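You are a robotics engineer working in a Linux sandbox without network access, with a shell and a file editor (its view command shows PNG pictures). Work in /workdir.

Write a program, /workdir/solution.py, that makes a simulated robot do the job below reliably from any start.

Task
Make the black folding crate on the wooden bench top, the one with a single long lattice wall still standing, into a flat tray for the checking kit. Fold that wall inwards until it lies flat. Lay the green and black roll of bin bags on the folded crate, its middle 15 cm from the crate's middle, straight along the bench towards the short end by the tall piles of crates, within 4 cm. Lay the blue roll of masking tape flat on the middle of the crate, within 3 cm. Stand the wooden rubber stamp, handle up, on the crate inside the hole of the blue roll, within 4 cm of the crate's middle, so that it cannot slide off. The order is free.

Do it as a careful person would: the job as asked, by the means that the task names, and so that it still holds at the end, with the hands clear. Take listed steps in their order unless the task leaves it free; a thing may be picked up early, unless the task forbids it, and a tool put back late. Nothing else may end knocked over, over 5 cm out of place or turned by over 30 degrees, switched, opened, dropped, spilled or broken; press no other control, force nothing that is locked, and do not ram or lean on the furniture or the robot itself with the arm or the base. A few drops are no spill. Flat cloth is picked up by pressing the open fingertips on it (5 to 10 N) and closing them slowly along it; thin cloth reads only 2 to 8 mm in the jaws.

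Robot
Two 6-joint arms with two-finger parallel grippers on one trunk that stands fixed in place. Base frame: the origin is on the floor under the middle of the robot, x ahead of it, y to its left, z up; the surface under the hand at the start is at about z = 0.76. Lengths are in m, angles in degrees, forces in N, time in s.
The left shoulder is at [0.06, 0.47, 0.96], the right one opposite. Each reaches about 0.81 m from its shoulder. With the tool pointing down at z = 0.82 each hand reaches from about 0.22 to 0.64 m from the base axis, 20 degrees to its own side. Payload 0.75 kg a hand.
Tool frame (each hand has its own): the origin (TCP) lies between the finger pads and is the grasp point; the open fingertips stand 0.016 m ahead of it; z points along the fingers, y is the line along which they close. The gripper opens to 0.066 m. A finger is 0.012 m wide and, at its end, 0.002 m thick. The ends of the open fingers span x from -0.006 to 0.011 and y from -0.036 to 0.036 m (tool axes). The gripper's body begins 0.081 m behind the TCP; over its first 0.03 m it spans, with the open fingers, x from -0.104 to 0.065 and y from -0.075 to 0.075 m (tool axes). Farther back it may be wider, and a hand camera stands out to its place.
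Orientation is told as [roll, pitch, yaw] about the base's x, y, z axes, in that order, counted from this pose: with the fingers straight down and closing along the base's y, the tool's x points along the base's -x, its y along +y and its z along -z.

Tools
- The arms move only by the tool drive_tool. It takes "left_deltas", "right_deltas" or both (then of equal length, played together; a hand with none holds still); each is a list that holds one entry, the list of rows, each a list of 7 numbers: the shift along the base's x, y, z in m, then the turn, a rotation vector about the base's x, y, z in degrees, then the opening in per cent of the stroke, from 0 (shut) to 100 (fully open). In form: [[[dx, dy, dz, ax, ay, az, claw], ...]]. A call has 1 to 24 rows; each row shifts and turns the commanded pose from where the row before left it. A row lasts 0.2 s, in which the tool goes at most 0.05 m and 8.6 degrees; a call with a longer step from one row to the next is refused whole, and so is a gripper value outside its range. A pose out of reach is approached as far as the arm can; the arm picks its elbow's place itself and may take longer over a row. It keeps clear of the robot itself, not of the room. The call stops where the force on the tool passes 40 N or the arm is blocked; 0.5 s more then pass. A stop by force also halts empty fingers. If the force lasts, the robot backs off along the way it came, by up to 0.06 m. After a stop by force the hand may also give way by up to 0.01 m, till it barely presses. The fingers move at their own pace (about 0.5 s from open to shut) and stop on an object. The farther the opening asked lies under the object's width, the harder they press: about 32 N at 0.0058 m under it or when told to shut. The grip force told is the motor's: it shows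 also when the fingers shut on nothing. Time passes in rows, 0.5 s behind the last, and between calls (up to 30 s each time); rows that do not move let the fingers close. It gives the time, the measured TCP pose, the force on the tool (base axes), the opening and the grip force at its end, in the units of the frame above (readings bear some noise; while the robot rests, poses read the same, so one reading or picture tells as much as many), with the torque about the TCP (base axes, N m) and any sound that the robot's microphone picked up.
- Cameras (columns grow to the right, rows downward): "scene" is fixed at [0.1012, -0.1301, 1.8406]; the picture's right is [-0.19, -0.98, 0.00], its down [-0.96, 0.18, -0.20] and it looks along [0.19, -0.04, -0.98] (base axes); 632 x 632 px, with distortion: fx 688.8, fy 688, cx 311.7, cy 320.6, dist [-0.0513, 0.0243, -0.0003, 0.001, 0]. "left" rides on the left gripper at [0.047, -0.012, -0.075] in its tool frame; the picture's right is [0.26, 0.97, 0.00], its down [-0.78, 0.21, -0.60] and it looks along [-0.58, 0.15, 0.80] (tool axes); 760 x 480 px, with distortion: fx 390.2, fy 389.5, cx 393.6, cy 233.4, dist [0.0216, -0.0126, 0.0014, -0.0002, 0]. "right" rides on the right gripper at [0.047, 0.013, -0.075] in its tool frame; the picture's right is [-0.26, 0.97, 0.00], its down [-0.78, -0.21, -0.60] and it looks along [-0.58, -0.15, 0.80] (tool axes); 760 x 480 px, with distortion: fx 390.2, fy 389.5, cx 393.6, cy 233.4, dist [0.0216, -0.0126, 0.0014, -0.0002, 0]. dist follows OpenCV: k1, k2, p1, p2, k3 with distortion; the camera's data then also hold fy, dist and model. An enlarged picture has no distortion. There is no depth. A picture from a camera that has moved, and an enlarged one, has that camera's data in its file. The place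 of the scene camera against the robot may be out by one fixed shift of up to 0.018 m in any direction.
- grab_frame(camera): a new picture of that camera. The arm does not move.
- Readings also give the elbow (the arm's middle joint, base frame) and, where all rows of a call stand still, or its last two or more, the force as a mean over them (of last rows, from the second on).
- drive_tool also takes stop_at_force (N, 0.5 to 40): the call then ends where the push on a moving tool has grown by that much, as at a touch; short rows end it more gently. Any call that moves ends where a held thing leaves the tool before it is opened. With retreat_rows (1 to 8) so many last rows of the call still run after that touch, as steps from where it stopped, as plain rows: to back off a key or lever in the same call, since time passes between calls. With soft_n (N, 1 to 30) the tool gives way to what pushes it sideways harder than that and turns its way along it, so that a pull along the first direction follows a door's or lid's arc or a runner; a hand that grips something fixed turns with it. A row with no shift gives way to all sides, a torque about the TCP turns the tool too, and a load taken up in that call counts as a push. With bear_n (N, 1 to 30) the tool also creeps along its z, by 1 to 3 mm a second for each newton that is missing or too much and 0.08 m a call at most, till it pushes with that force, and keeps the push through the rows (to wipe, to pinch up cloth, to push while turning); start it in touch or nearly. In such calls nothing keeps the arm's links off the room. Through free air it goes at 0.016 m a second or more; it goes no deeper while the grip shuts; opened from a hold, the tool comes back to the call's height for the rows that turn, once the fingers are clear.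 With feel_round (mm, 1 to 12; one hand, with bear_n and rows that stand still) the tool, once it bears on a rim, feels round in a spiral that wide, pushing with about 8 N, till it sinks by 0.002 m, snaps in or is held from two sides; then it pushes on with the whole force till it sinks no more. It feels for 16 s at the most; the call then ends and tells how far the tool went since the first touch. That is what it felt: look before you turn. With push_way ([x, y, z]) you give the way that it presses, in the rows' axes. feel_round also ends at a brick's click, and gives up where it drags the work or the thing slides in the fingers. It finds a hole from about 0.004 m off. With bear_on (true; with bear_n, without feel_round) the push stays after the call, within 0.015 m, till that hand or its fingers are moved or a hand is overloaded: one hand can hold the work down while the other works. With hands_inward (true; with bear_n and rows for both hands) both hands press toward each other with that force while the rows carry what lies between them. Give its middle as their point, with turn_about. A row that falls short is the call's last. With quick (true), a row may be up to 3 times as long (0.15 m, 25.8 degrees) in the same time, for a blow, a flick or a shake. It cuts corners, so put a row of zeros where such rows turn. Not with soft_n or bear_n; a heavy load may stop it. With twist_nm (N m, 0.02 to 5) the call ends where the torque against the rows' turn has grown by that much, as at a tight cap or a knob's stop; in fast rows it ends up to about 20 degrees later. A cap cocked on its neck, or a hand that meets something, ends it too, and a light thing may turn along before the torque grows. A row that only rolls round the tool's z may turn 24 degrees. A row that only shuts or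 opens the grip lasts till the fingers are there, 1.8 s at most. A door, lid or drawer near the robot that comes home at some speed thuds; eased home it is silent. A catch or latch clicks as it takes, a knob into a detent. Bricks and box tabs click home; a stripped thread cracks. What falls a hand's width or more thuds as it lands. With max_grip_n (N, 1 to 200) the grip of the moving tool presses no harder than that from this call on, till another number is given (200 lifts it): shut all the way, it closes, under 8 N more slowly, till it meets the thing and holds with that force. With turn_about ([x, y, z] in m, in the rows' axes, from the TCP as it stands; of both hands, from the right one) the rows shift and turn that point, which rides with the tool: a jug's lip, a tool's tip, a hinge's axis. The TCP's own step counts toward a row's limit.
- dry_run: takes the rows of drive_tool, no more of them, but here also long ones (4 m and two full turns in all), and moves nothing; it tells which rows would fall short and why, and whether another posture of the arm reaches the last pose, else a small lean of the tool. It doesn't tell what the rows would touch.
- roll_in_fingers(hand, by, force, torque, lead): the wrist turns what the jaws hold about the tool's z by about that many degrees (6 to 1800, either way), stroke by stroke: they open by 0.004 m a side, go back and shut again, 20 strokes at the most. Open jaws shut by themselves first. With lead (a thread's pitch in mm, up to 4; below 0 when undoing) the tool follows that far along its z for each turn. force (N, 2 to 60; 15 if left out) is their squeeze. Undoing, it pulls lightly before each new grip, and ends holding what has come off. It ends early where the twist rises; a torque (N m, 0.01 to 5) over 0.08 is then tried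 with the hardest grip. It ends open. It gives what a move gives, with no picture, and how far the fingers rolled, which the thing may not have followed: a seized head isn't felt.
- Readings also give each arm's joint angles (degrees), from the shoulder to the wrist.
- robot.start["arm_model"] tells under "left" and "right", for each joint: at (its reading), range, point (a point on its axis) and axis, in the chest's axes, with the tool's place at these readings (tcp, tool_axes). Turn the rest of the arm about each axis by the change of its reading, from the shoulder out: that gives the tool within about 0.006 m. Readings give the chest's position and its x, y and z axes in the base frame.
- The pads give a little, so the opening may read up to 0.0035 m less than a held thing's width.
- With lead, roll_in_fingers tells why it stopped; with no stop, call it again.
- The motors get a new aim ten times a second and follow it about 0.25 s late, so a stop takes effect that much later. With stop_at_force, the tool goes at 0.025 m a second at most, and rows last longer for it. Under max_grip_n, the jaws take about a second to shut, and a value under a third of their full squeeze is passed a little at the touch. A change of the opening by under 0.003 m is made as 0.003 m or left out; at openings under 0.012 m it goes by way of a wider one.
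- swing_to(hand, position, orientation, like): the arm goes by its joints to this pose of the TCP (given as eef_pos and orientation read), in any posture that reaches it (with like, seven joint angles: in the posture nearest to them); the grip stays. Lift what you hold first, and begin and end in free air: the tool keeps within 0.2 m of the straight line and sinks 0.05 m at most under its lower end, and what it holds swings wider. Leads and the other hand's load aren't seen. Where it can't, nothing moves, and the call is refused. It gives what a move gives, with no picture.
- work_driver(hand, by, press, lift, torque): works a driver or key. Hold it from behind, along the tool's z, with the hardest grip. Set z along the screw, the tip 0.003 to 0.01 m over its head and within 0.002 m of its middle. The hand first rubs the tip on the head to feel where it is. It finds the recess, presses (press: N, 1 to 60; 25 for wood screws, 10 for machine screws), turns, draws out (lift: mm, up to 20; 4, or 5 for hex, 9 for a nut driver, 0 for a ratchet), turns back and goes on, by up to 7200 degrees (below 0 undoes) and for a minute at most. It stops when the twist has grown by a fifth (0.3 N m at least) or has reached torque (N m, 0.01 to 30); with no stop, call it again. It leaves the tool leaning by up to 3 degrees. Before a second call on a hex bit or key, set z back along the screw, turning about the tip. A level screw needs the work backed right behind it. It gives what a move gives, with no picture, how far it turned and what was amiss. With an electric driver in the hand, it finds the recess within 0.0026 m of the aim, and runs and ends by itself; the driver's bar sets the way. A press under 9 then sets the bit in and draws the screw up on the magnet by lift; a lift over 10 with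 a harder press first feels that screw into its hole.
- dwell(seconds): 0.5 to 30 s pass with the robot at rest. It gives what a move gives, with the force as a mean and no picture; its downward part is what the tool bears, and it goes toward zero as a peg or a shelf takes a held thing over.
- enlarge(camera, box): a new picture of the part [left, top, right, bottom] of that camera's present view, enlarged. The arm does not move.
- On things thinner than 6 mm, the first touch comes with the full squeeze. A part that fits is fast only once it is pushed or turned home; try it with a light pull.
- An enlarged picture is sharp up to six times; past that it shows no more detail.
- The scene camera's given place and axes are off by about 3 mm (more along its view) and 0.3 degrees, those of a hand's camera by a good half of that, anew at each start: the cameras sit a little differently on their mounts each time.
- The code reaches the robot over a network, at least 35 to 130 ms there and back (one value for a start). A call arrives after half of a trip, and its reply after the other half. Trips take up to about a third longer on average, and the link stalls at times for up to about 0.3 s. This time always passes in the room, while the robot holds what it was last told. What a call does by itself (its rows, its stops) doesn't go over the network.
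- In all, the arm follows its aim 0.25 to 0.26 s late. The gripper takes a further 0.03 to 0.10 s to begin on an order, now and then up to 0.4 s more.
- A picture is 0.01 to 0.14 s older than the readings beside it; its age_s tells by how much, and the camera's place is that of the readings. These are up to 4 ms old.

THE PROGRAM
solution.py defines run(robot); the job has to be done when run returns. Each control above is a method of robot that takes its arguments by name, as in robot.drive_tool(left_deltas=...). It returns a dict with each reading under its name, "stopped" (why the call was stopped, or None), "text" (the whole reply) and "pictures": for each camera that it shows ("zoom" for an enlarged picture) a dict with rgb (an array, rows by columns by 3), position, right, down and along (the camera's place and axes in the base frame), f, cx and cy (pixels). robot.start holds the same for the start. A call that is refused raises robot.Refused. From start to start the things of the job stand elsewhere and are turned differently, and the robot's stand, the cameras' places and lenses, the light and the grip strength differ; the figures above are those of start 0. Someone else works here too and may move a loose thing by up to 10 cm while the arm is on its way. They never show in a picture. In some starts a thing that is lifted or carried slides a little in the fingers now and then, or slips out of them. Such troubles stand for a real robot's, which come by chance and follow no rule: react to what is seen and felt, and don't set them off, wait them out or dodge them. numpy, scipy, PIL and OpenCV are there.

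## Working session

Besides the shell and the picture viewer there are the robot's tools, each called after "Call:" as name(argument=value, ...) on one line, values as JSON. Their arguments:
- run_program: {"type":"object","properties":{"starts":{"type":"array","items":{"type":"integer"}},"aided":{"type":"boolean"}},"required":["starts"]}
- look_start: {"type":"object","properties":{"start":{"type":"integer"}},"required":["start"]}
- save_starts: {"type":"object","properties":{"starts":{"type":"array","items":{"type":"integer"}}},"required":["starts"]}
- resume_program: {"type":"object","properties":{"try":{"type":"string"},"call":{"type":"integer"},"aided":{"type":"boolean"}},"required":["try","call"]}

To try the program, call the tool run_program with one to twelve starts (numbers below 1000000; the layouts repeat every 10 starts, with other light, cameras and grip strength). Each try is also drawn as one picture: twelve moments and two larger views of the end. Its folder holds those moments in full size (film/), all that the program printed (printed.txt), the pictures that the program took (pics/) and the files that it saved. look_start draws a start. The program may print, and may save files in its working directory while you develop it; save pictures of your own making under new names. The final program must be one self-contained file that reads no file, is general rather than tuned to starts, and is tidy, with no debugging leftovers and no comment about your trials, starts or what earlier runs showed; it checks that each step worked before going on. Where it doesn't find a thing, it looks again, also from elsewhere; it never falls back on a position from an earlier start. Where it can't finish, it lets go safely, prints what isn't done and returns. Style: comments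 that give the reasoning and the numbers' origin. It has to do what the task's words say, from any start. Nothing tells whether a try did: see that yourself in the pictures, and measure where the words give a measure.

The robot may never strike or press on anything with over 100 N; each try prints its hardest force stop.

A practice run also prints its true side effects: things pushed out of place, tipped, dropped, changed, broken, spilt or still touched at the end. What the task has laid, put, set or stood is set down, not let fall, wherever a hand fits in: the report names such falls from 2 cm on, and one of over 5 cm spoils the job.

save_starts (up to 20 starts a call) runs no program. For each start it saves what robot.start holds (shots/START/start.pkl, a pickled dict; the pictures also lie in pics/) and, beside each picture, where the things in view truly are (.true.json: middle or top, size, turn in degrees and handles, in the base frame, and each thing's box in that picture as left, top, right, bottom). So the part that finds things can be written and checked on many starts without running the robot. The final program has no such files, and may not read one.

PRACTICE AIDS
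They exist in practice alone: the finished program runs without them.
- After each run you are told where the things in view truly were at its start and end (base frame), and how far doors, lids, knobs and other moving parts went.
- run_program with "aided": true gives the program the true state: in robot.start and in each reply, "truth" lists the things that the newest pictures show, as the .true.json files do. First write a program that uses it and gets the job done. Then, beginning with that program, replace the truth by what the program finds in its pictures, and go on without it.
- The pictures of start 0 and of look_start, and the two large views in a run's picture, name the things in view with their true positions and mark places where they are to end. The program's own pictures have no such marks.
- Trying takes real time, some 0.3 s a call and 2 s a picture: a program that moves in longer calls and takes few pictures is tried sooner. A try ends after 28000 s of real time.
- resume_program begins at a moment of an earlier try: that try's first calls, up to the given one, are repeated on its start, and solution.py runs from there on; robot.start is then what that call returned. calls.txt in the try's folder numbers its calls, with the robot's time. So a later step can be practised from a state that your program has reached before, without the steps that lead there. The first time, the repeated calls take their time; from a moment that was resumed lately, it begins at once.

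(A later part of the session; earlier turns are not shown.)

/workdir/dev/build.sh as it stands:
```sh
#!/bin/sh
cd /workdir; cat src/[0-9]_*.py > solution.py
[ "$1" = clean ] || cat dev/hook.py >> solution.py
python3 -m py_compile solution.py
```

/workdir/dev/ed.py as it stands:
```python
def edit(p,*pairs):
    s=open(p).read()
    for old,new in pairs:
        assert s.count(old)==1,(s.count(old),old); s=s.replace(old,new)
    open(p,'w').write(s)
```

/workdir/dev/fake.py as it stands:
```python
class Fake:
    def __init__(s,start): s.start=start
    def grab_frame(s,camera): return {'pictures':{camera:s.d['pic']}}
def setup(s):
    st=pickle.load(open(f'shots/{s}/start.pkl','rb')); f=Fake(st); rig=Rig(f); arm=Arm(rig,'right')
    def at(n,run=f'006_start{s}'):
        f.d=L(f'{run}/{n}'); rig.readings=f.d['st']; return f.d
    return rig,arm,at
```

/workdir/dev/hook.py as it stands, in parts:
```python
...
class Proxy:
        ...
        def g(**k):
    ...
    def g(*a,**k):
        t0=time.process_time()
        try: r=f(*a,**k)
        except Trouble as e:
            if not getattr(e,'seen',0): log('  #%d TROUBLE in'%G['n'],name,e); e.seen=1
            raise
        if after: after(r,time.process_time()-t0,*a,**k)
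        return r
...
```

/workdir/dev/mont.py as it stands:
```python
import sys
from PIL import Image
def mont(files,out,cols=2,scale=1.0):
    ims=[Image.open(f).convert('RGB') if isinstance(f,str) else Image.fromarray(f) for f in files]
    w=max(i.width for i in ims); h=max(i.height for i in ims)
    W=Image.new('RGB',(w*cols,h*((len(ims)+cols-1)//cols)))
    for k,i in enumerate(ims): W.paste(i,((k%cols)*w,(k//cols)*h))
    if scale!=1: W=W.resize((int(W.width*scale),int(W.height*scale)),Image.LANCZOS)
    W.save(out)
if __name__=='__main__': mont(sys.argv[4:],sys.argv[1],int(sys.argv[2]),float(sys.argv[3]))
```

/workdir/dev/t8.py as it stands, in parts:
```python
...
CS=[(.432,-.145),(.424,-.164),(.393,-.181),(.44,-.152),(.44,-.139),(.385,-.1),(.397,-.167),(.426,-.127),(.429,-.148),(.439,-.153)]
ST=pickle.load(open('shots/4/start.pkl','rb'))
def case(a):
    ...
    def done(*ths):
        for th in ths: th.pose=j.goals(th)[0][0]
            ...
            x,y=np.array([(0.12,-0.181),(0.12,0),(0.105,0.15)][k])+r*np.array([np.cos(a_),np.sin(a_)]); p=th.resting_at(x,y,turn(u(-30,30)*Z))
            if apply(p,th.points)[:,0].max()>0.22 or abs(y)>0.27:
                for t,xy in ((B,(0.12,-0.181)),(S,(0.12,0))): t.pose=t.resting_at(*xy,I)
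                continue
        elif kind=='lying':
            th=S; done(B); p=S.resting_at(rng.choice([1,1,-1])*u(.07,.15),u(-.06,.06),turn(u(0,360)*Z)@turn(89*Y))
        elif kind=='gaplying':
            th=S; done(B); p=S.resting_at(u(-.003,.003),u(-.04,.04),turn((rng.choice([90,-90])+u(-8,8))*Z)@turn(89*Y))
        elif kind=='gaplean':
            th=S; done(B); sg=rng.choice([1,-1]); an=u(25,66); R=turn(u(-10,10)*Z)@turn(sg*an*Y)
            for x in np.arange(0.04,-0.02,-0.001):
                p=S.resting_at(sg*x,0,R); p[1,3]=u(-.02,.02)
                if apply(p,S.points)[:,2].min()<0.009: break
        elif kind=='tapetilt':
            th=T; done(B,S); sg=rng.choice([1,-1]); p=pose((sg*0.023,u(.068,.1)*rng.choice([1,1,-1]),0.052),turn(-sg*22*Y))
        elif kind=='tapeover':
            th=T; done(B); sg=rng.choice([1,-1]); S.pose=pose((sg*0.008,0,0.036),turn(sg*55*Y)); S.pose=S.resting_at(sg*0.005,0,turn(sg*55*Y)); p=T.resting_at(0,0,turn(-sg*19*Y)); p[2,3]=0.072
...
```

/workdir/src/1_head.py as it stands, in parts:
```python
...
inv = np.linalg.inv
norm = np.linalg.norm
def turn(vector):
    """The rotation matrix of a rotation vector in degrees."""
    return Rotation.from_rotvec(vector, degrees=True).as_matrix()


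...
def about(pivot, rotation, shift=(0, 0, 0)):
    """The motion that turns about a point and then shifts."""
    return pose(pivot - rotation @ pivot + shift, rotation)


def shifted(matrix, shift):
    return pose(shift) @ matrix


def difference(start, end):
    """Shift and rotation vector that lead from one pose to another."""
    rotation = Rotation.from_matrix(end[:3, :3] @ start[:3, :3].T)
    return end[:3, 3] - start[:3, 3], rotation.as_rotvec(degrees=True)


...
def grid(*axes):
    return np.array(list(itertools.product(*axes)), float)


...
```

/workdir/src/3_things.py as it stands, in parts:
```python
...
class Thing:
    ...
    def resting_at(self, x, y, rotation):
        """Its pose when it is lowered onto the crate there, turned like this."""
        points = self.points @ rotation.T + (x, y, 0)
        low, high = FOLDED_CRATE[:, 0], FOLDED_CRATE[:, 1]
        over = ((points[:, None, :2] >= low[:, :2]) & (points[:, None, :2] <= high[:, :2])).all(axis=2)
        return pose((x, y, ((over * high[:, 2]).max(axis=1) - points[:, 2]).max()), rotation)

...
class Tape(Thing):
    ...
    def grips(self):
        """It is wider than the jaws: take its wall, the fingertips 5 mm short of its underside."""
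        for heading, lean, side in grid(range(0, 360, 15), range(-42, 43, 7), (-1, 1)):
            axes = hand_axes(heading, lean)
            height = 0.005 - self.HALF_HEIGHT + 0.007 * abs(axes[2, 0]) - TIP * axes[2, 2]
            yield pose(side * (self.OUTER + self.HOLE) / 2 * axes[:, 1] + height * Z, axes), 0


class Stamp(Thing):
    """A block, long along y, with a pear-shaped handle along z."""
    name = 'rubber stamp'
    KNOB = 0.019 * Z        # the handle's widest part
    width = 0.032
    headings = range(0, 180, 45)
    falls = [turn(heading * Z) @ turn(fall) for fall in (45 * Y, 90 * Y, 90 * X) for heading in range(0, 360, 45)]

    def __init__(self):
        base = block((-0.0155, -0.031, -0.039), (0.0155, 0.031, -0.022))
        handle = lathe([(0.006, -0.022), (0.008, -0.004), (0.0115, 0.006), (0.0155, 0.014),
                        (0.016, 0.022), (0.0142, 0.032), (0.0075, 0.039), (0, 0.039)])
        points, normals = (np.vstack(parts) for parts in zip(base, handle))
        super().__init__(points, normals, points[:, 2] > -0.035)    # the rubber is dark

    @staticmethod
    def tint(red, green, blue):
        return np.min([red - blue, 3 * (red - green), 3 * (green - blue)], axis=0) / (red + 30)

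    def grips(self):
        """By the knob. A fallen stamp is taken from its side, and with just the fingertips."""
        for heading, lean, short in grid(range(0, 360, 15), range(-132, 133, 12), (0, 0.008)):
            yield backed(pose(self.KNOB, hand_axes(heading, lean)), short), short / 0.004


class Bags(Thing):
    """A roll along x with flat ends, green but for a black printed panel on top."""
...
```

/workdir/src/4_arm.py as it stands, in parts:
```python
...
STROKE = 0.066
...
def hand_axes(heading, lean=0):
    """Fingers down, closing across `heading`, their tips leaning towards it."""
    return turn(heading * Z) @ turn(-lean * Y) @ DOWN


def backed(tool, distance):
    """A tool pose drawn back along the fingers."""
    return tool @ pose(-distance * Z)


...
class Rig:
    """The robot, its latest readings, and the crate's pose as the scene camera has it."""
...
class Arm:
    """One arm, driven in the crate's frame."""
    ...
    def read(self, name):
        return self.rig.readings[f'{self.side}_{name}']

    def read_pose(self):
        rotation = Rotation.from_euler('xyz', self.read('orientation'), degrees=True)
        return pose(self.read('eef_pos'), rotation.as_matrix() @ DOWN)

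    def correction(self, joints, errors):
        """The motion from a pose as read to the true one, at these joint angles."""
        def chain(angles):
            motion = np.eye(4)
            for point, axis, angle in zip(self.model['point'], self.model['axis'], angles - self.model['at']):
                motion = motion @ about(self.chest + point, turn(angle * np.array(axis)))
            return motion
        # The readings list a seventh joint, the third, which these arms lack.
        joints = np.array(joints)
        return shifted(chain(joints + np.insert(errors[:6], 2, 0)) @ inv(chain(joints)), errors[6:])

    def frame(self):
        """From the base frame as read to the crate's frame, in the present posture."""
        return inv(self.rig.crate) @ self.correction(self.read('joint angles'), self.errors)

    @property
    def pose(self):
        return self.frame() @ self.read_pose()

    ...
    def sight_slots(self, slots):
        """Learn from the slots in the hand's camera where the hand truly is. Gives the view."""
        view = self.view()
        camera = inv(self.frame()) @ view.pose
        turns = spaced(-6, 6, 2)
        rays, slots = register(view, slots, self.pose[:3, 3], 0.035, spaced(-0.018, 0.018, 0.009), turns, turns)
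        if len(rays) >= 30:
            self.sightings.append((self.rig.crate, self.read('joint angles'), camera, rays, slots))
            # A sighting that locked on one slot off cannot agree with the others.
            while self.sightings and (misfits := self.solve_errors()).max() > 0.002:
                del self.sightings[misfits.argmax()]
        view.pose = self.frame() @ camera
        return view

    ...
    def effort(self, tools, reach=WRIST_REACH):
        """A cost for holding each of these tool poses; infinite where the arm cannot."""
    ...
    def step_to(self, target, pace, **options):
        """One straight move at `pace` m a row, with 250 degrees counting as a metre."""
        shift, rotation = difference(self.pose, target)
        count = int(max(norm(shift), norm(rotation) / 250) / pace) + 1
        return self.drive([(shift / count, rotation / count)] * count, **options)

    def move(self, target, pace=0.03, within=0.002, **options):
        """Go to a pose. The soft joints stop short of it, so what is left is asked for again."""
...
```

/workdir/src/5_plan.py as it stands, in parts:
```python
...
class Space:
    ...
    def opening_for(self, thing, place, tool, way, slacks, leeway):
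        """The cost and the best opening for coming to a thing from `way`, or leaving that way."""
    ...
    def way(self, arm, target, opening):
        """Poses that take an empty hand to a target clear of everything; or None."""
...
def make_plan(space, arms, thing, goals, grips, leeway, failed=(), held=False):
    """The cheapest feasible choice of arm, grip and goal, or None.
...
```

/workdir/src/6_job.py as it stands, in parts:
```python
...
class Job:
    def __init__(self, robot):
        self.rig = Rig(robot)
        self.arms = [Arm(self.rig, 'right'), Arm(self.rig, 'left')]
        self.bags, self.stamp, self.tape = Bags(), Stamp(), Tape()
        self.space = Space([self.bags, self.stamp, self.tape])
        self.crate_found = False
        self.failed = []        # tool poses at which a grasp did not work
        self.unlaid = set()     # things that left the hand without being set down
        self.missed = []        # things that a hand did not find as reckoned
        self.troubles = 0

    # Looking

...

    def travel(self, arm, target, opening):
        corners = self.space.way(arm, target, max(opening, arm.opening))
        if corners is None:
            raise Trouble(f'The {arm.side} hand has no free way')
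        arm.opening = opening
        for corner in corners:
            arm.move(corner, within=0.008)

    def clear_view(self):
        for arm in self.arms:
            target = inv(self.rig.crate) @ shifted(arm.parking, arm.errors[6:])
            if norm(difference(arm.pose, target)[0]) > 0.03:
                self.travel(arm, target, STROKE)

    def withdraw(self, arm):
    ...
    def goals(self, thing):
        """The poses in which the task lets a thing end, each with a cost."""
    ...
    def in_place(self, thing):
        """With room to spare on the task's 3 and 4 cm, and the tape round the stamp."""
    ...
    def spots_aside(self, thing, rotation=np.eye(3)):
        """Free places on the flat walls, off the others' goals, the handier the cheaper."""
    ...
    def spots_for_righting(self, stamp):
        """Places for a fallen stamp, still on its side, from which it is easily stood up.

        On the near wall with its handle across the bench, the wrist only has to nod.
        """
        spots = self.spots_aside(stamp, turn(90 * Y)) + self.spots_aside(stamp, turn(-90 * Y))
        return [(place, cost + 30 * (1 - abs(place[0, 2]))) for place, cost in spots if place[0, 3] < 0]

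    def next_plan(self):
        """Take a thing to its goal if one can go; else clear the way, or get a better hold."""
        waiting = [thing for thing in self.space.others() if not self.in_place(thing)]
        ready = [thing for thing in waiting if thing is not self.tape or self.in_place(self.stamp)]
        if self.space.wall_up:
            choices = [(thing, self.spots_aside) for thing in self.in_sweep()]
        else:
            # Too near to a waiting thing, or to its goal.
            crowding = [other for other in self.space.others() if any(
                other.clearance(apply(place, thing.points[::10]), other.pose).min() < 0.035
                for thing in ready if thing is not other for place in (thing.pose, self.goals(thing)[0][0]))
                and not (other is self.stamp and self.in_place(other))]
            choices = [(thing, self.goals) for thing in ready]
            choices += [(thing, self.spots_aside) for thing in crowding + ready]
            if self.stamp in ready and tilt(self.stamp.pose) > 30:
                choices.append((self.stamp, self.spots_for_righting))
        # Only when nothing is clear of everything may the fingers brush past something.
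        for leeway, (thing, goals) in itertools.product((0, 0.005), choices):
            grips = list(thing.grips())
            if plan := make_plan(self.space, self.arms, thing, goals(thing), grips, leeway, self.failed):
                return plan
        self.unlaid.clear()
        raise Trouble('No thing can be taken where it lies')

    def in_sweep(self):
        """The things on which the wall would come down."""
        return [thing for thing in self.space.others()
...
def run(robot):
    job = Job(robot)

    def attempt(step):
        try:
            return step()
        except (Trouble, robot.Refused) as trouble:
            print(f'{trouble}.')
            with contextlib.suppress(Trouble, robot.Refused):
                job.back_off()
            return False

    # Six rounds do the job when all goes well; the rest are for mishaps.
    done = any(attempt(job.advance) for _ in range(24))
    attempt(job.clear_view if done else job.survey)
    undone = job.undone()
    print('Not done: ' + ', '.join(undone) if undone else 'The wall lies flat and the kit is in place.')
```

View /tmp/a.png

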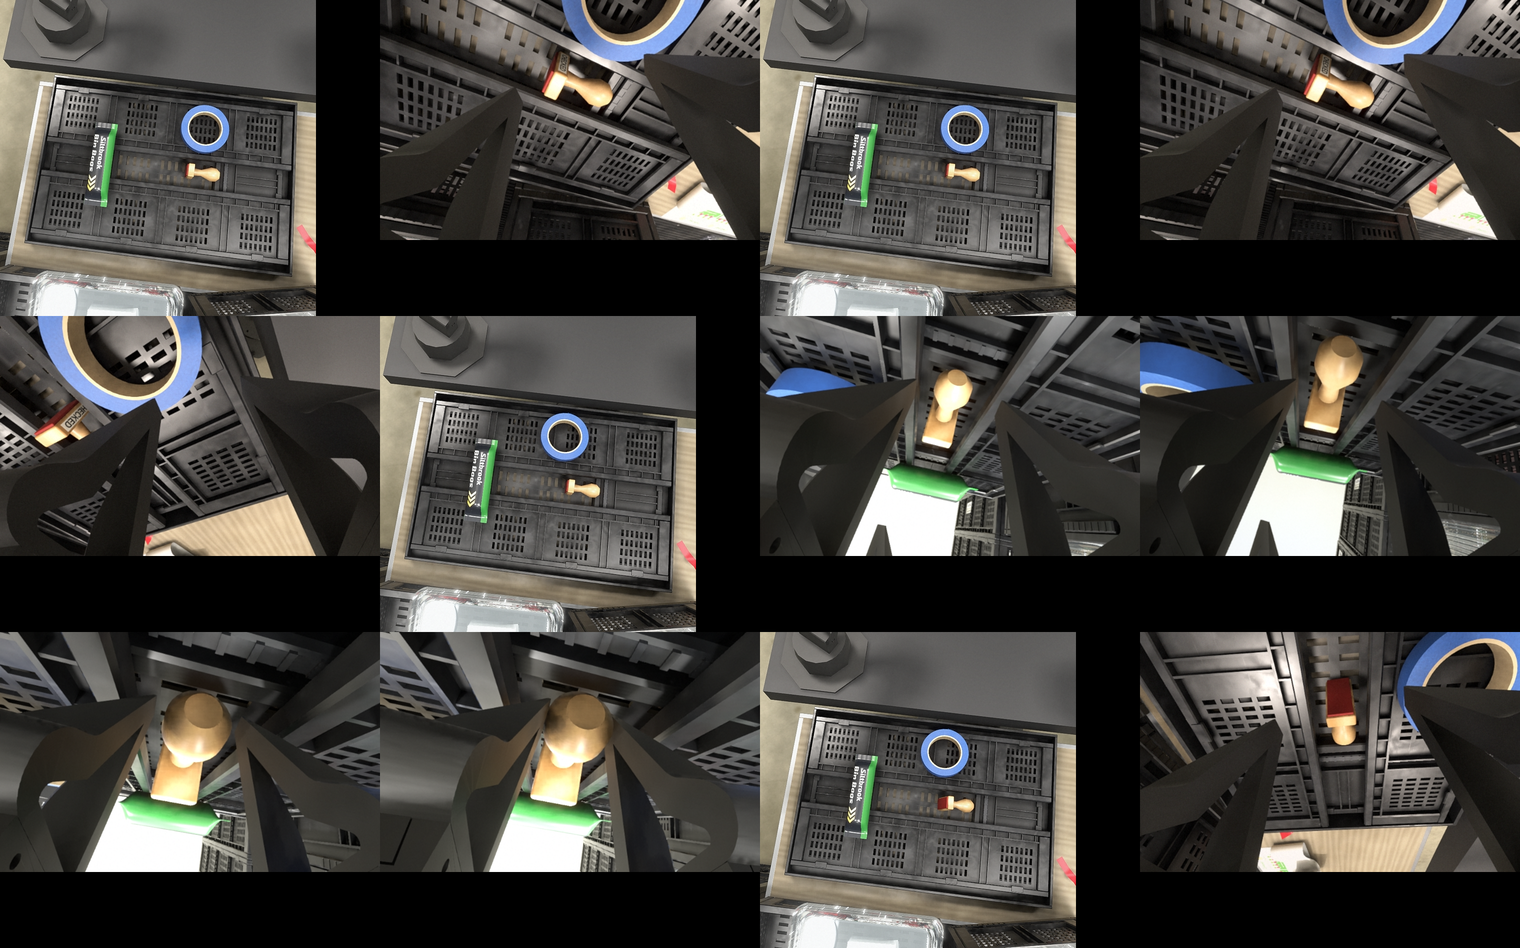

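```bash
cd /workdir && python - <<'E'
exec(open('dev/ed.py').read())
edit('src/4_arm.py',
('''    def correction(self, joints, errors):
        """The motion from a pose as read to the true one, at these joint angles."""
        def chain(angles):
            motion = np.eye(4)
            for point, axis, angle in zip(self.model['point'], self.model['axis'], angles - self.model['at']):
                motion = motion @ about(self.chest + point, turn(angle * np.array(axis)))
            return motion
        # The readings list a seventh joint, the third, which these arms lack.
        joints = np.array(joints)
        return shifted(chain(joints + np.insert(errors[:6], 2, 0)) @ inv(chain(joints)), errors[6:])

    def frame(self):
        """From the base frame as read to the crate's frame, in the present posture."""
        return inv(self.rig.crate) @ self.correction(self.read('joint angles'), self.errors)
''','''    def chain(self, joints):
        """The hand's motion from the model's posture to these joint angles."""
        motion = np.eye(4)
        for point, axis, angle in zip(self.model['point'], self.model['axis'], joints - self.model['at']):
            motion = motion @ about(self.chest + point, turn(angle * np.array(axis)))
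        return motion

    def correction(self, joints, errors):
        """The motion from a pose as read to the true one, at these joint angles."""
        # The readings list a seventh joint, the third, which these arms lack.
        return shifted(self.chain(joints + np.insert(errors[:6], 2, 0)) @ inv(self.chain(joints)), errors[6:])

    def frame(self, joints=None):
        """From the base frame as read to the crate's frame, in the present or a given posture."""
        return inv(self.rig.crate) @ self.correction(self.joints if joints is None else joints, self.errors)

    def posture(self, target):
        """The joint angles, near the present ones, that bring the hand to a pose."""
        start = self.joints
        tool = inv(self.chain(start)) @ self.read_pose()

        def miss(joints):
            shift, rotation = difference(self.frame(joints) @ self.chain(joints) @ tool, target)
            return np.concatenate([shift, rotation / 500, (joints - start) / 20000])
        return least_squares(miss, start, method='lm', xtol=0.003).x

    @property
    def joints(self):
        return np.array(self.read('joint angles'))
'''),
("self.sightings.append((self.rig.crate, self.read('joint angles'), camera, rays, slots))","self.sightings.append((self.rig.crate, self.joints, camera, rays, slots))"),
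('''        shift, rotation = difference(self.pose, target)
        count = int(max(norm(shift), norm(rotation) / 250) / pace) + 1
''','''        # What counts is the hand's error at the target. Its present one, up to
        # 5 degrees, would turn a step of half a metre some 4 cm off its aim.
        shift, rotation = difference(self.pose, self.frame() @ inv(self.frame(self.posture(target))) @ target)
        count = int(max(norm(shift), norm(rotation) / 250) / pace) + 1
'''))
edit('src/6_job.py',
('''        for corner in corners:
            arm.move(corner, within=0.008)
''','''        for corner in corners:
            # Sag and friction let a long step end up to 2 cm low, so it is aimed high at first.
            if norm(corner[:2, 3] - arm.pose[:2, 3]) > 0.1 and corner[2, 3] < 0.2:
                arm.move(shifted(corner, 0.035 * Z), within=0.03)
            arm.move(corner, within=0.008)
'''))
E
cat > dev/t11.py <<'E'
exec(open('dev/data.py').read()); exec(open('dev/fake.py').read())
import glob
rng=np.random.default_rng(0)
files=sorted(glob.glob('runs/024_start102/p*.pkl'))
D=[pickle.load(open(f,'rb')) for f in files]
rig=Rig(Fake(pickle.load(open('shots/2/start.pkl','rb')))); arm=Arm(rig,'right'); rig.crate=D[-1]['crate']; arm.errors=D[-1]['errors'][0]
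E_=[];T=[];J=[];O=[]
for _ in range(300):
    a,b=rng.choice(len(D),2)
    rig.readings=D[b]['st']; tgt=arm.pose; rb=arm.read_pose(); jb=arm.joints
    rig.readings=D[a]['st']; t=time.process_time(); q=arm.posture(tgt); T.append(time.process_time()-t)
    E_.append(norm(difference(inv(arm.frame(q))@tgt,rb)[0])); O.append(norm(difference(inv(arm.frame())@tgt,rb)[0])); J.append(abs(q-jb).max())
print('new mm',np.percentile(E_,[50,90,100])*1000,'old mm',np.percentile(O,[50,90,100])*1000,'joints',np.percentile(J,[50,90,100]),'cpu',np.percentile(T,[50,90,100]))
E
python dev/t11.py
cat > solution.py <<'E'
def run(robot):
    r = robot.start
    print(r['text'][:900])
E
```

```text
new mm [ 0.1  0.1 21.5] old mm [21.7 48.3 62.7] joints [  0.1   0.5 196.3] cpu [0.  0.1 0.1]
```

Call:
resume_program(try="021_start102", call=297)

```text
start 102: the program ran to its end; ended at 468 s after 0 calls; force stops 0; side effects: stamp tipped; stamp is still touched; picture: runs/025_start102/film.png
truly, at the start (base frame, m): side flap middle [0.206, -0.18, 0.858], turned to 90.0 degrees (shut 0.0, open 90.0); roll of bin bags middle [0.511, -0.361, 0.829], turned 0.0 degrees; folding crate middle [0.391, -0.18, 0.782], turned -90.0 degrees; masking tape middle [0.496, -0.03, 0.814], turned -90.0 degrees; rubber stamp middle [0.511, -0.18, 0.841], turned -90.0 degrees; release bar middle [0.391, -0.038, 0.779], slid to -0.0 (shut 0.0, open 0.007); end flap middle [0.391, 0.023, 0.777], turned to -0.0 degrees (shut 0.0, open 90.0); release bar middle [0.392, -0.322, 0.779], slid to -0.0 (shut 0.0, open 0.007); end flap middle [0.392, -0.384, 0.777], turned to -0.0 degrees (shut 0.0, open 90.0); side flap middle [0.496, -0.18, 0.794], turned to -0.0 degrees (shut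 0.0, open 90.0); red tape scrap middle [0.512, 0.172, 0.765], its own corners [[0.539, 0.2, 0.774], [0.476, 0.154, 0.76], [0.485, 0.141, 0.76], [0.546, 0.193, 0.761]], 97% lying open; clamshell lid middle [0.73, 0.06, 1.026], turned to 180.0 degrees (shut 0.0, open 180.0); clamshell lid middle [0.73, 0.06, 1.031], turned to 180.0 degrees (shut 0.0, open 180.0); clamshell lid middle [0.73, 0.06, 1.02], turned to 180.0 degrees (shut 0.0, open 180.0); clamshell lid middle [0.73, 0.06, 1.037], turned to 180.0 degrees (shut 0.0, open 180.0); clamshell lid middle [0.73, 0.06, 1.043], turned to 180.0 degrees (shut 0.0, open 180.0)
truly, at the end (base frame, m): side flap middle [0.286, -0.179, 0.794], turned to -0.0 degrees (shut 0.0, open 90.0); roll of bin bags middle [0.397, -0.331, 0.829], turned 0.0 degrees; folding crate middle [0.391, -0.179, 0.782], turned -90.0 degrees; masking tape middle [0.273, -0.15, 0.814], turned -93.0 degrees; rubber stamp middle [0.386, -0.096, 0.825], turned -76.0 degrees; release bar middle [0.391, -0.037, 0.779], slid to -0.0 (shut 0.0, open 0.007); end flap middle [0.391, 0.024, 0.777], turned to -0.0 degrees (shut 0.0, open 90.0); side flap middle [0.496, -0.179, 0.794], turned to -0.0 degrees (shut 0.0, open 90.0); red tape scrap middle [0.512, 0.172, 0.765], its own corners [[0.539, 0.2, 0.774], [0.476, 0.154, 0.76], [0.485, 0.141, 0.76], [0.546, 0.193, 0.761]], 97% lying open; end flap middle [0.391, -0.383, 0.777], turned to -0.0 degrees (shut 0.0, open 90.0); vegetable label middle [0.718, -0.252, 0.891], turned 94.0 degrees; vegetable label middle [0.719, -0.25, 0.897], turned 100.0 degrees; vegetable label middle [0.719, -0.258, 0.915], turned 93.0 degrees; labelled clamshell lid middle [0.722, -0.27, 0.893], turned to 180.6 degrees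 (shut 0.0, open 180.0); labelled clamshell lid middle [0.722, -0.27, 0.899], turned to 180.6 degrees (shut 0.0, open 180.0); labelled clamshell lid middle [0.722, -0.27, 0.905], turned to 180.6 degrees (shut 0.0, open 180.0)
truly, parts that move: side flap turns from 0 (shut) to 90 (open) degrees: 90 at the start, 90 to 90 on the way, 90 at the end; release bar slides from 0 (shut) to 7 (open) mm: -0 at the start, -0 to -0 on the way, -0 at the end; end flap turns from 0 (shut) to 90 (open) degrees: -0 at the start, -0 to -0 on the way, -0 at the end; end flap turns from 0 (shut) to 90 (open) degrees: -0 at the start, -0 to -0 on the way, -0 at the end; side flap turns from 0 (shut) to 90 (open) degrees: -0 at the start, -0 to -0 on the way, -0 at the end; clamshell lid turns from 0 (shut) to 180 (open) degrees: 180 at the start, 180 to 180 on the way, 180 at the end; clamshell lid turns from 0 (shut) to 180 (open) degrees: 180 at the start, 180 to 180 on the way, 180 at the end; clamshell lid turns from 0 (shut) to 180 (open) degrees: 180 at the start, 180 to 180 on the way, 180 at the end
time_s: 467.7
left_eef_pos: [0.3851, -0.0731, 0.8314]
left_orientation: [-2.4, -25.4, -85.3]
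left_wrist_force: [-1.0, 2.4, -5.7]
left_ft_torque: [-0.25, -0.08, 0.07]
left_gripper_width: 0.0302
left_gripper_force: 32.6
left_joint angles: [54.5, 52.4, 0.0, 54.0, 18.4, 54.1, -39.8]
left_elbow: [0.2191, 0.247, 1.096]
left hand out of reach, approached as far as the arm can: row 1 (row 1: the arm would meet the other arm; short by 0.01 m and 1.0 degrees)
right_eef_pos: [0.3427, -0.1236, 0.9269]
right_orientation: [-4.1, 0.1, 44.0]
right_wrist_force: [-2.3, -2.9, 1.1]
right_ft_torque: [0.04, -0.06, -0.01]
right_gripper_width: 0.066
right_gripper_force: 0.1
right_joint angles: [52.6, 21.2, 0.0, 86.7, -4.2, 72.9, 9.8]
right_elbow: [0.16, -0.3399, 1.218]
left joints allow a turn about the tool's z of: [0.0, -210.0]
chest position: [0.0001, 0.0002, 0.9602]
chest axes: [[1.0, 0.0, 0.0], [0.0, 1.0,
```

```bash
cd /workdir
python - <<'E'
exec(open('dev/ed.py').read())
edit('src/4_arm.py',
('''        start = self.joints
        tool = inv(self.chain(start)) @ self.read_pose()

        def miss(joints):
            shift, rotation = difference(self.frame(joints) @ self.chain(joints) @ tool, target)
            return np.concatenate([shift, rotation / 500, (joints - start) / 20000])
        return least_squares(miss, start, method='lm', xtol=0.003).x
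''','''        tool = inv(self.chain(self.joints)) @ self.read_pose()

        def miss(change):
            joints = self.joints + change
            shift, rotation = difference(self.frame(joints) @ self.chain(joints) @ tool, target)
            return np.concatenate([shift, rotation / 500, change / 20000])
        # First steps of 20 degrees keep the search from flipping the wrist over.
        return self.joints + least_squares(miss, np.zeros(7), x_scale=20, xtol=0.02).x
'''))
edit('src/6_job.py',
('''    def travel(self, arm, target, opening):
        corners = self.space.way(arm, target, max(opening, arm.opening))
''','''    def travel(self, arm, target, opening):
        """Bring a hand to its work, once the other arm is out of its way."""
        self.park(*(other for other in self.arms if other is not arm))
        self.go(arm, target, opening)

    def go(self, arm, target, opening):
        corners = self.space.way(arm, target, max(opening, arm.opening))
'''),
('''    def clear_view(self):
        for arm in self.arms:
            target = inv(self.rig.crate) @ shifted(arm.parking, arm.errors[6:])
            if norm(difference(arm.pose, target)[0]) > 0.03:
                self.travel(arm, target, STROKE)
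''','''    def park(self, arm):
        target = inv(self.rig.crate) @ shifted(arm.parking, arm.errors[6:])
        if norm(difference(arm.pose, target)[0]) > 0.03:
            self.go(arm, target, STROKE)

    def clear_view(self):
        for arm in self.arms:
            self.park(arm)
'''),
('''    attempt(job.clear_view if done else job.survey)
''','''    if not done:
        attempt(job.survey)
    attempt(job.clear_view)
'''))
edit('dev/t8.py',
('''        elif kind=='gaplean':''','''        elif kind=='gapedge':
            th=S; done(B); sg=rng.choice([1,-1]); p=S.resting_at(u(-.008,.008),u(-.06,.075) if sg<0 else u(-.07,.06),turn(u(-8,8)*Z)@turn(sg*105*X))
            if seed%3==0: T.pose=T.resting_at(-.118,.03,I)
        elif kind=='gaplean':'''))
E
python dev/t11.py; timeout 500 python dev/t8.py 12 gapedge
```

```text
new mm [0.1 0.1 0.2] old mm [21.7 48.3 62.7] joints [0.1 0.3 0.8] cpu [0.  0.  0.1]
gapedge solved 0 / 12 moves [0, 0, 0, 0, 0, 0, 0, 0, 0, 0, 0, 0] max cpu 10
    gapedge 0 stamp (-4 -54 32|-105 7 -5) FAIL
    gapedge 1 stamp (7 -51 32|105 7 5) FAIL
    gapedge 2 stamp (-3 50 32|-105 6 -5) FAIL
    gapedge 3 stamp (-4 48 32|-105 -1 1) FAIL
```

```bash
cd /workdir && python - <<'E'
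exec(open('dev/ed.py').read())
edit('src/3_things.py',
('''        """By the knob. A fallen stamp is taken from its side, and with just the fingertips."""
''','''        """By the knob. A fallen stamp is taken from its side, and with just the fingertips.

        Of one that lies edgewise in the gap, only an end of the block stands out.
        """
'''),
('''            yield backed(pose(self.KNOB, hand_axes(heading, lean)), short), short / 0.004
''','''            yield backed(pose(self.KNOB, hand_axes(heading, lean)), short), short / 0.004
        for end, heading, lean in grid((-1, 1), (-90, 90), range(-24, 25, 12)):
            yield pose((0, 0.024 * end, -0.03), turn(-90 * end * X) @ hand_axes(heading, lean)), 2
'''),
('''    falls = [turn(heading * Z) @ turn(fall) for fall in (45 * Y, 90 * Y, 90 * X) for heading in range(0, 360, 45)]
''','''    EDGEWISE = 105          # its lean when it lies on an end of the block and on the knob
    falls = [turn(heading * Z) @ turn(fall) for fall in (45 * Y, 90 * Y, EDGEWISE * X)
             for heading in range(0, 360, 45)]
'''))
edit('src/6_job.py',
('''        spots = self.spots_aside(stamp, turn(90 * Y)) + self.spots_aside(stamp, turn(-90 * Y))
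        return [(place, cost + 30 * (1 - abs(place[0, 2]))) for place, cost in spots if place[0, 3] < 0]
''','''        fall = stamp.EDGEWISE * X if abs(stamp.pose[2, 1]) > abs(stamp.pose[2, 0]) else 90 * Y
        spots = self.spots_aside(stamp, turn(fall)) + self.spots_aside(stamp, turn(-fall))
        return [(place, cost + 30 * (1 - abs(place[0, 2]))) for place, cost in spots if place[0, 3] < 0]
'''))
E
python - <<'E'
exec(open('/workdir/dev/data.py').read().replace("'src/","'/workdir/src/")) if False else None
E
python - <<'E'
import os; os.chdir('/workdir')
exec(open('dev/data.py').read())
S=Stamp()
for a in range(96,112,2):
    p=S.points@turn(a*X).T; print(a, round(p[S.points[:,2]<-0.02,2].min()*1000,1), round(p[S.points[:,2]>0,2].min()*1000,1))
E
timeout 550 python dev/t8.py 12 gapedge
```

```text
96 -28.5 -18.2
98 -27.6 -18.9
100 -26.7 -19.6
102 -25.7 -20.5
104 -24.8 -21.5
106 -23.7 -22.5
108 -22.7 -23.4
110 -21.6 -24.3
gapedge solved 11 / 12 moves [5, 3, 4, 5, 4, 4, 3, 4, 4, 8, 4, 3] max cpu 20
    gapedge 9 stamp (-3 8 32|105 4 3) stamp:r(-105 -80 66|80 80 62)  bags:r(-105 -160 68|0 0 0)  bags:r(0 -150 68|0 0 0)  bags:r(-105 -160 68|0 0 0)  bags:r(0 -150 68|0 0 0)  bags:r(-105 -160 68|0 0 0)  bags:r(0 -150 68|0 0 0)  bags:r(-105 -160 68|0 0 0)
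```

```bash
cd /workdir && python - <<'E'
exec(open('dev/ed.py').read())
edit('src/3_things.py',('EDGEWISE = 105 ','EDGEWISE = 108 '))
edit('src/6_job.py',
('''        self.troubles = 0

''','''        self.evicted = None     # a thing taken from its goal to make room for another
        self.troubles = 0

'''),
('''        # Only when nothing is clear of everything may the fingers brush past something.
''','''        # Brought straight back, it would only be in the way again.
        choices.sort(key=lambda choice: choice[0] is self.evicted)
        # Only when nothing is clear of everything may the fingers brush past something.
'''),
('''leeway, self.failed):
                return plan
''','''leeway, self.failed):
                if goals == self.goals:
                    self.evicted = None
                elif self.in_place(thing):
                    self.evicted = thing
                return plan
'''))
edit('dev/t8.py',('turn(sg*105*X)','turn(sg*108*X)'))
E
sed -i 's/# Brought straight back, it would only be in the way again./# An evicted thing that was brought straight back would only be in the way again./' src/6_job.py
timeout 570 python dev/t8.py 16 gapedge gaplying
```

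```text
gapedge solved 7 / 16 moves [5, 3, 8, 5, 8, 8, 3, 8, 8, 8, 8, 3, 8, 8, 3, 4] max cpu 35
    gapedge 2 stamp (-3 50 31|-108 6 -4) stamp:r(-105 0 65|-82 82 -60) stamp:r(-105 -40 65|-82 82 -60) stamp:r(-105 0 65|-82 82 -60) stamp:r(-105 -40 65|-82 82 -60) stamp:r(-105 0 65|-82 82 -60) stamp:r(-105 -40 65|-82 82 -60) stamp:r(-105 0 65|-82 82 -6
    gapedge 4 stamp (0 72 31|-108 6 -5) stamp:r(-105 0 65|-82 82 -60) stamp:r(-105 -40 65|-82 82 -60) stamp:r(-105 0 65|-82 82 -60) stamp:r(-105 -40 65|-82 82 -60) stamp:r(-105 0 65|-82 82 -60) stamp:r(-105 -40 65|-82 82 -60) stamp:r(-105 0 65|-82 82 -60
    gapedge 5 stamp (5 10 31|-108 3 -2) stamp:r(-105 0 65|-82 82 -60) stamp:r(-105 -40 65|-82 82 -60) stamp:r(-105 0 65|-82 82 -60) stamp:r(-105 -40 65|-82 82 -60) stamp:r(-105 0 65|-82 82 -60) stamp:r(-105 -40 65|-82 82 -60) stamp:r(-105 0 65|-82 82 -60
    gapedge 7 stamp (6 45 31|-108 4 -3) stamp:r(-105 0 65|-82 82 -60) stamp:r(-105 -40 65|-82 82 -60) stamp:r(-105 0 65|-82 82 -60) stamp:r(-105 -40 65|-82 82 -60) stamp:r(-105 0 65|-82 82 -60) stamp:r(-105 -40 65|-82 82 -60) stamp:r(-105 0 65|-82 82 -60
gaplying solved 16 / 16 moves [3, 3, 2, 2, 3, 3, 3, 3, 3, 2, 3, 3, 2, 3, 3, 3] max cpu 21
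```

```bash
cd /workdir
python - <<'E'
exec(open('dev/ed.py').read())
edit('src/6_job.py',
('''        """Places for a fallen stamp, still on its side, from which it is easily stood up.

        On the near wall with its handle across the bench, the wrist only has to nod.
        """
''','''        """Places for a fallen stamp, still on its side, from which one grip stands it up."""
        arm = self.arms[0]
        holds = np.array([hold for hold, _ in stamp.grips()])
        standing = np.min([arm.effort(goal @ holds) for goal, _ in self.goals(stamp)], axis=0)
'''),
('''        return [(place, cost + 30 * (1 - abs(place[0, 2]))) for place, cost in spots if place[0, 3] < 0]
''','''        return [(place, cost + 2 * np.min(arm.effort(place @ holds) + standing)) for place, cost in spots]
'''))
E
timeout 570 python dev/t8.py 16 gapedge 2>&1 | cut -c1-260
```

```text
gapedge solved 10 / 16 moves [5, 8, 4, 3, 4, 8, 8, 4, 4, 8, 4, 8, 4, 4, 5, 8] max cpu 159
    gapedge 1 stamp (7 -51 31|108 7 5) stamp:r(-105 0 65|105 -28 -20) stamp:r(-105 40 65|105 -28 -20) stamp:r(-105 0 65|105 -28 -20) stamp:r(-105 40 65|105 -28 -20) stamp:r(-105 0 65|105 -28 -20) stamp:r(-105 40 65|105 -28 -20) stamp:r(-105 0 65|105 -28 
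    gapedge 5 stamp (5 10 31|-108 3 -2) stamp:r(-105 0 65|-105 -28 20) stamp:r(-105 -40 65|-105 -28 20) stamp:r(-105 0 65|-105 -28 20) stamp:r(-105 -40 65|-105 -28 20) stamp:r(-105 0 65|-105 -28 20) stamp:r(-105 -40 65|-105 -28 20) stamp:r(-105 0 65|-105
    gapedge 6 stamp (-3 -22 31|108 -2 -1) stamp:r(105 0 65|105 -28 -20) stamp:r(105 0 65|97 -56 -41) stamp:r(105 0 65|105 -28 -20) stamp:r(105 0 65|97 -56 -41) stamp:r(105 0 65|105 -28 -20) stamp:r(105 0 65|97 -56 -41) stamp:r(105 0 65|105 -28 -20) stamp
    gapedge 9 stamp (-3 8 31|108 4 3) stamp:r(-105 160 65|105 -28 -20) stamp:r(-105 160 65|108 0 0) stamp:r(-105 160 65|105 -28 -20) stamp:r(-105 160 65|108 0 0) stamp:r(-105 160 65|105 -28 -20) stamp:r(-105 160 65|108 0 0) stamp:r(-105 160 65|105 -28 -2
```

```bash
cd /workdir && cat > dev/t12.py <<'E'
exec(open('dev/t8.py').read().split('def case')[0])
j=Job(Fake(ST)); j.rig.crate=pose((*CS[int(sys.argv[1])],0.76)); j.space.wall_up=False; j.arms[0].sightings=[1]
B,S,T=j.space.things; I=np.eye(3)
B.pose=j.goals(B)[0][0]; T.pose=T.resting_at(.105,.15,I); arm=j.arms[0]
G=list(S.grips()); holds=np.array([h for h,_ in G]); goals=j.goals(S)
for hd in range(0,180,30):
  for sg in (1,-1):
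    S.pose=S.resting_at(-.105,0,turn(hd*Z)@turn(sg*108*X))
    take=arm.effort(S.pose@holds); put=np.array([arm.effort(g@holds) for g,_ in goals]); tot=take+put.min(0)
    ok=np.flatnonzero(np.isfinite(tot)); out=[]
    for k in ok[np.argsort(tot[ok])]:
        tk=S.pose@holds[k]; g=goals[put[:,k].argmin()][0]
        a=j.space.opening_for(S,S.pose,tk,-tk[:3,2],(0.013,0.006),0)[0]; b=j.space.opening_for(S,g,g@holds[k],Z,(0.01,0.005),0)[0]
        out.append('%s%.0f/%.0f/%.0f'%('B' if k>=len(G)-20 else '',tot[k],a,b))
    p=make_plan(j.space,j.arms[:1],S,goals,G,0)
    print('handle',np.round(S.pose[:2,2],1),len(ok),' '.join(out[:7]),'PLAN' if p else '')
E
python dev/t12.py 1
```

```text
handle [ 0. -1.] 28 7/inf/inf 7/inf/inf 7/inf/inf 7/inf/inf 7/inf/inf 7/inf/inf 7/inf/inf 
handle [0. 1.] 11 6/inf/inf 6/inf/inf 6/inf/inf 6/inf/inf 7/inf/inf 8/inf/inf 8/inf/3 
handle [ 0.5 -0.8] 32 6/inf/inf 6/inf/3 6/inf/inf 6/inf/3 7/inf/inf 7/inf/inf 7/inf/inf 
handle [-0.5  0.8] 16 6/inf/inf 6/inf/inf 6/inf/inf 6/inf/inf 6/inf/3 6/inf/3 6/inf/inf 
handle [ 0.8 -0.5] 28 6/inf/inf 6/inf/inf 6/inf/inf 6/inf/inf 6/inf/3 6/inf/inf 6/inf/inf 
handle [-0.8  0.5] 32 6/inf/inf 6/inf/inf 6/2/inf 6/2/3 6/inf/inf 6/0/inf 6/2/inf PLAN
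handle [ 1. -0.] 12 6/inf/inf 6/inf/inf 6/inf/inf 6/inf/inf 7/inf/inf 7/inf/inf 7/inf/inf 
handle [-1.  0.] 32 7/0/inf 7/1/inf 7/inf/inf 7/inf/inf 7/inf/inf 8/1/inf 8/inf/inf PLAN
handle [0.8 0.5] 6 9/inf/inf 9/inf/inf 9/inf/inf 9/inf/inf 9/inf/inf 10/inf/inf 
handle [-0.8 -0.5] 18 7/inf/inf 7/inf/inf 7/inf/inf 7/inf/inf 7/1/inf 7/inf/inf 7/inf/inf 
handle [0.5 0.8] 5 9/inf/inf 9/inf/inf 10/inf/inf 10/inf/inf 10/inf/inf 
handle [-0.5 -0.8] 16 6/inf/inf 6/inf/inf 6/inf/inf 6/inf/inf 6/1/inf 6/inf/inf 7/inf/inf 
```

```bash
cd /workdir && python - <<'E'
exec(open('dev/ed.py').read())
edit('src/6_job.py',
('''        """Places for a fallen stamp, still on its side, from which one grip stands it up."""
        arm = self.arms[0]
        holds = np.array([hold for hold, _ in stamp.grips()])
        standing = np.min([arm.effort(goal @ holds) for goal, _ in self.goals(stamp)], axis=0)
''','''        """Places for a fallen stamp, still on its side, from which it is easily stood up.

        On the near wall with its handle towards the robot, the wrist only has to nod.
        """
'''),
('''        return [(place, cost + 2 * np.min(arm.effort(place @ holds) + standing)) for place, cost in spots]
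''','''        return [(place, cost + 60 * (1 + place[0, 2])) for place, cost in spots if place[0, 3] < 0]
'''))
E
timeout 570 python dev/t8.py 16 gapedge gaplying lying 2>&1 | cut -c1-260
```

```text
gapedge solved 16 / 16 moves [3, 3, 3, 3, 3, 3, 3, 3, 3, 3, 3, 3, 3, 3, 3, 3] max cpu 20
gaplying solved 16 / 16 moves [3, 3, 2, 2, 3, 3, 3, 3, 3, 2, 3, 3, 2, 3, 3, 3] max cpu 21
lying solved 16 / 16 moves [2, 3, 3, 3, 3, 2, 2, 3, 3, 3, 3, 3, 3, 2, 4, 2] max cpu 16
```

```bash
cd /workdir && cat >> dev/hook.py <<'E'
_st=Arm.step_to
def _step(a,target,pace,**k):
    d=difference(a.pose,target)[0]; r=_st(a,target,pace,**k); m=difference(target,a.pose)
    open('steps.txt','a').write('%d %s %.0f %.0f %.1f %.1f %.1f %.1f\n'%(G['n'],a.side[0],norm(d)*1000,target[2,3]*1000,*(m[0]*1000),norm(m[1])))
    return r
Arm.step_to=_step
E
sh dev/build.sh
```

```text
(no output)
```

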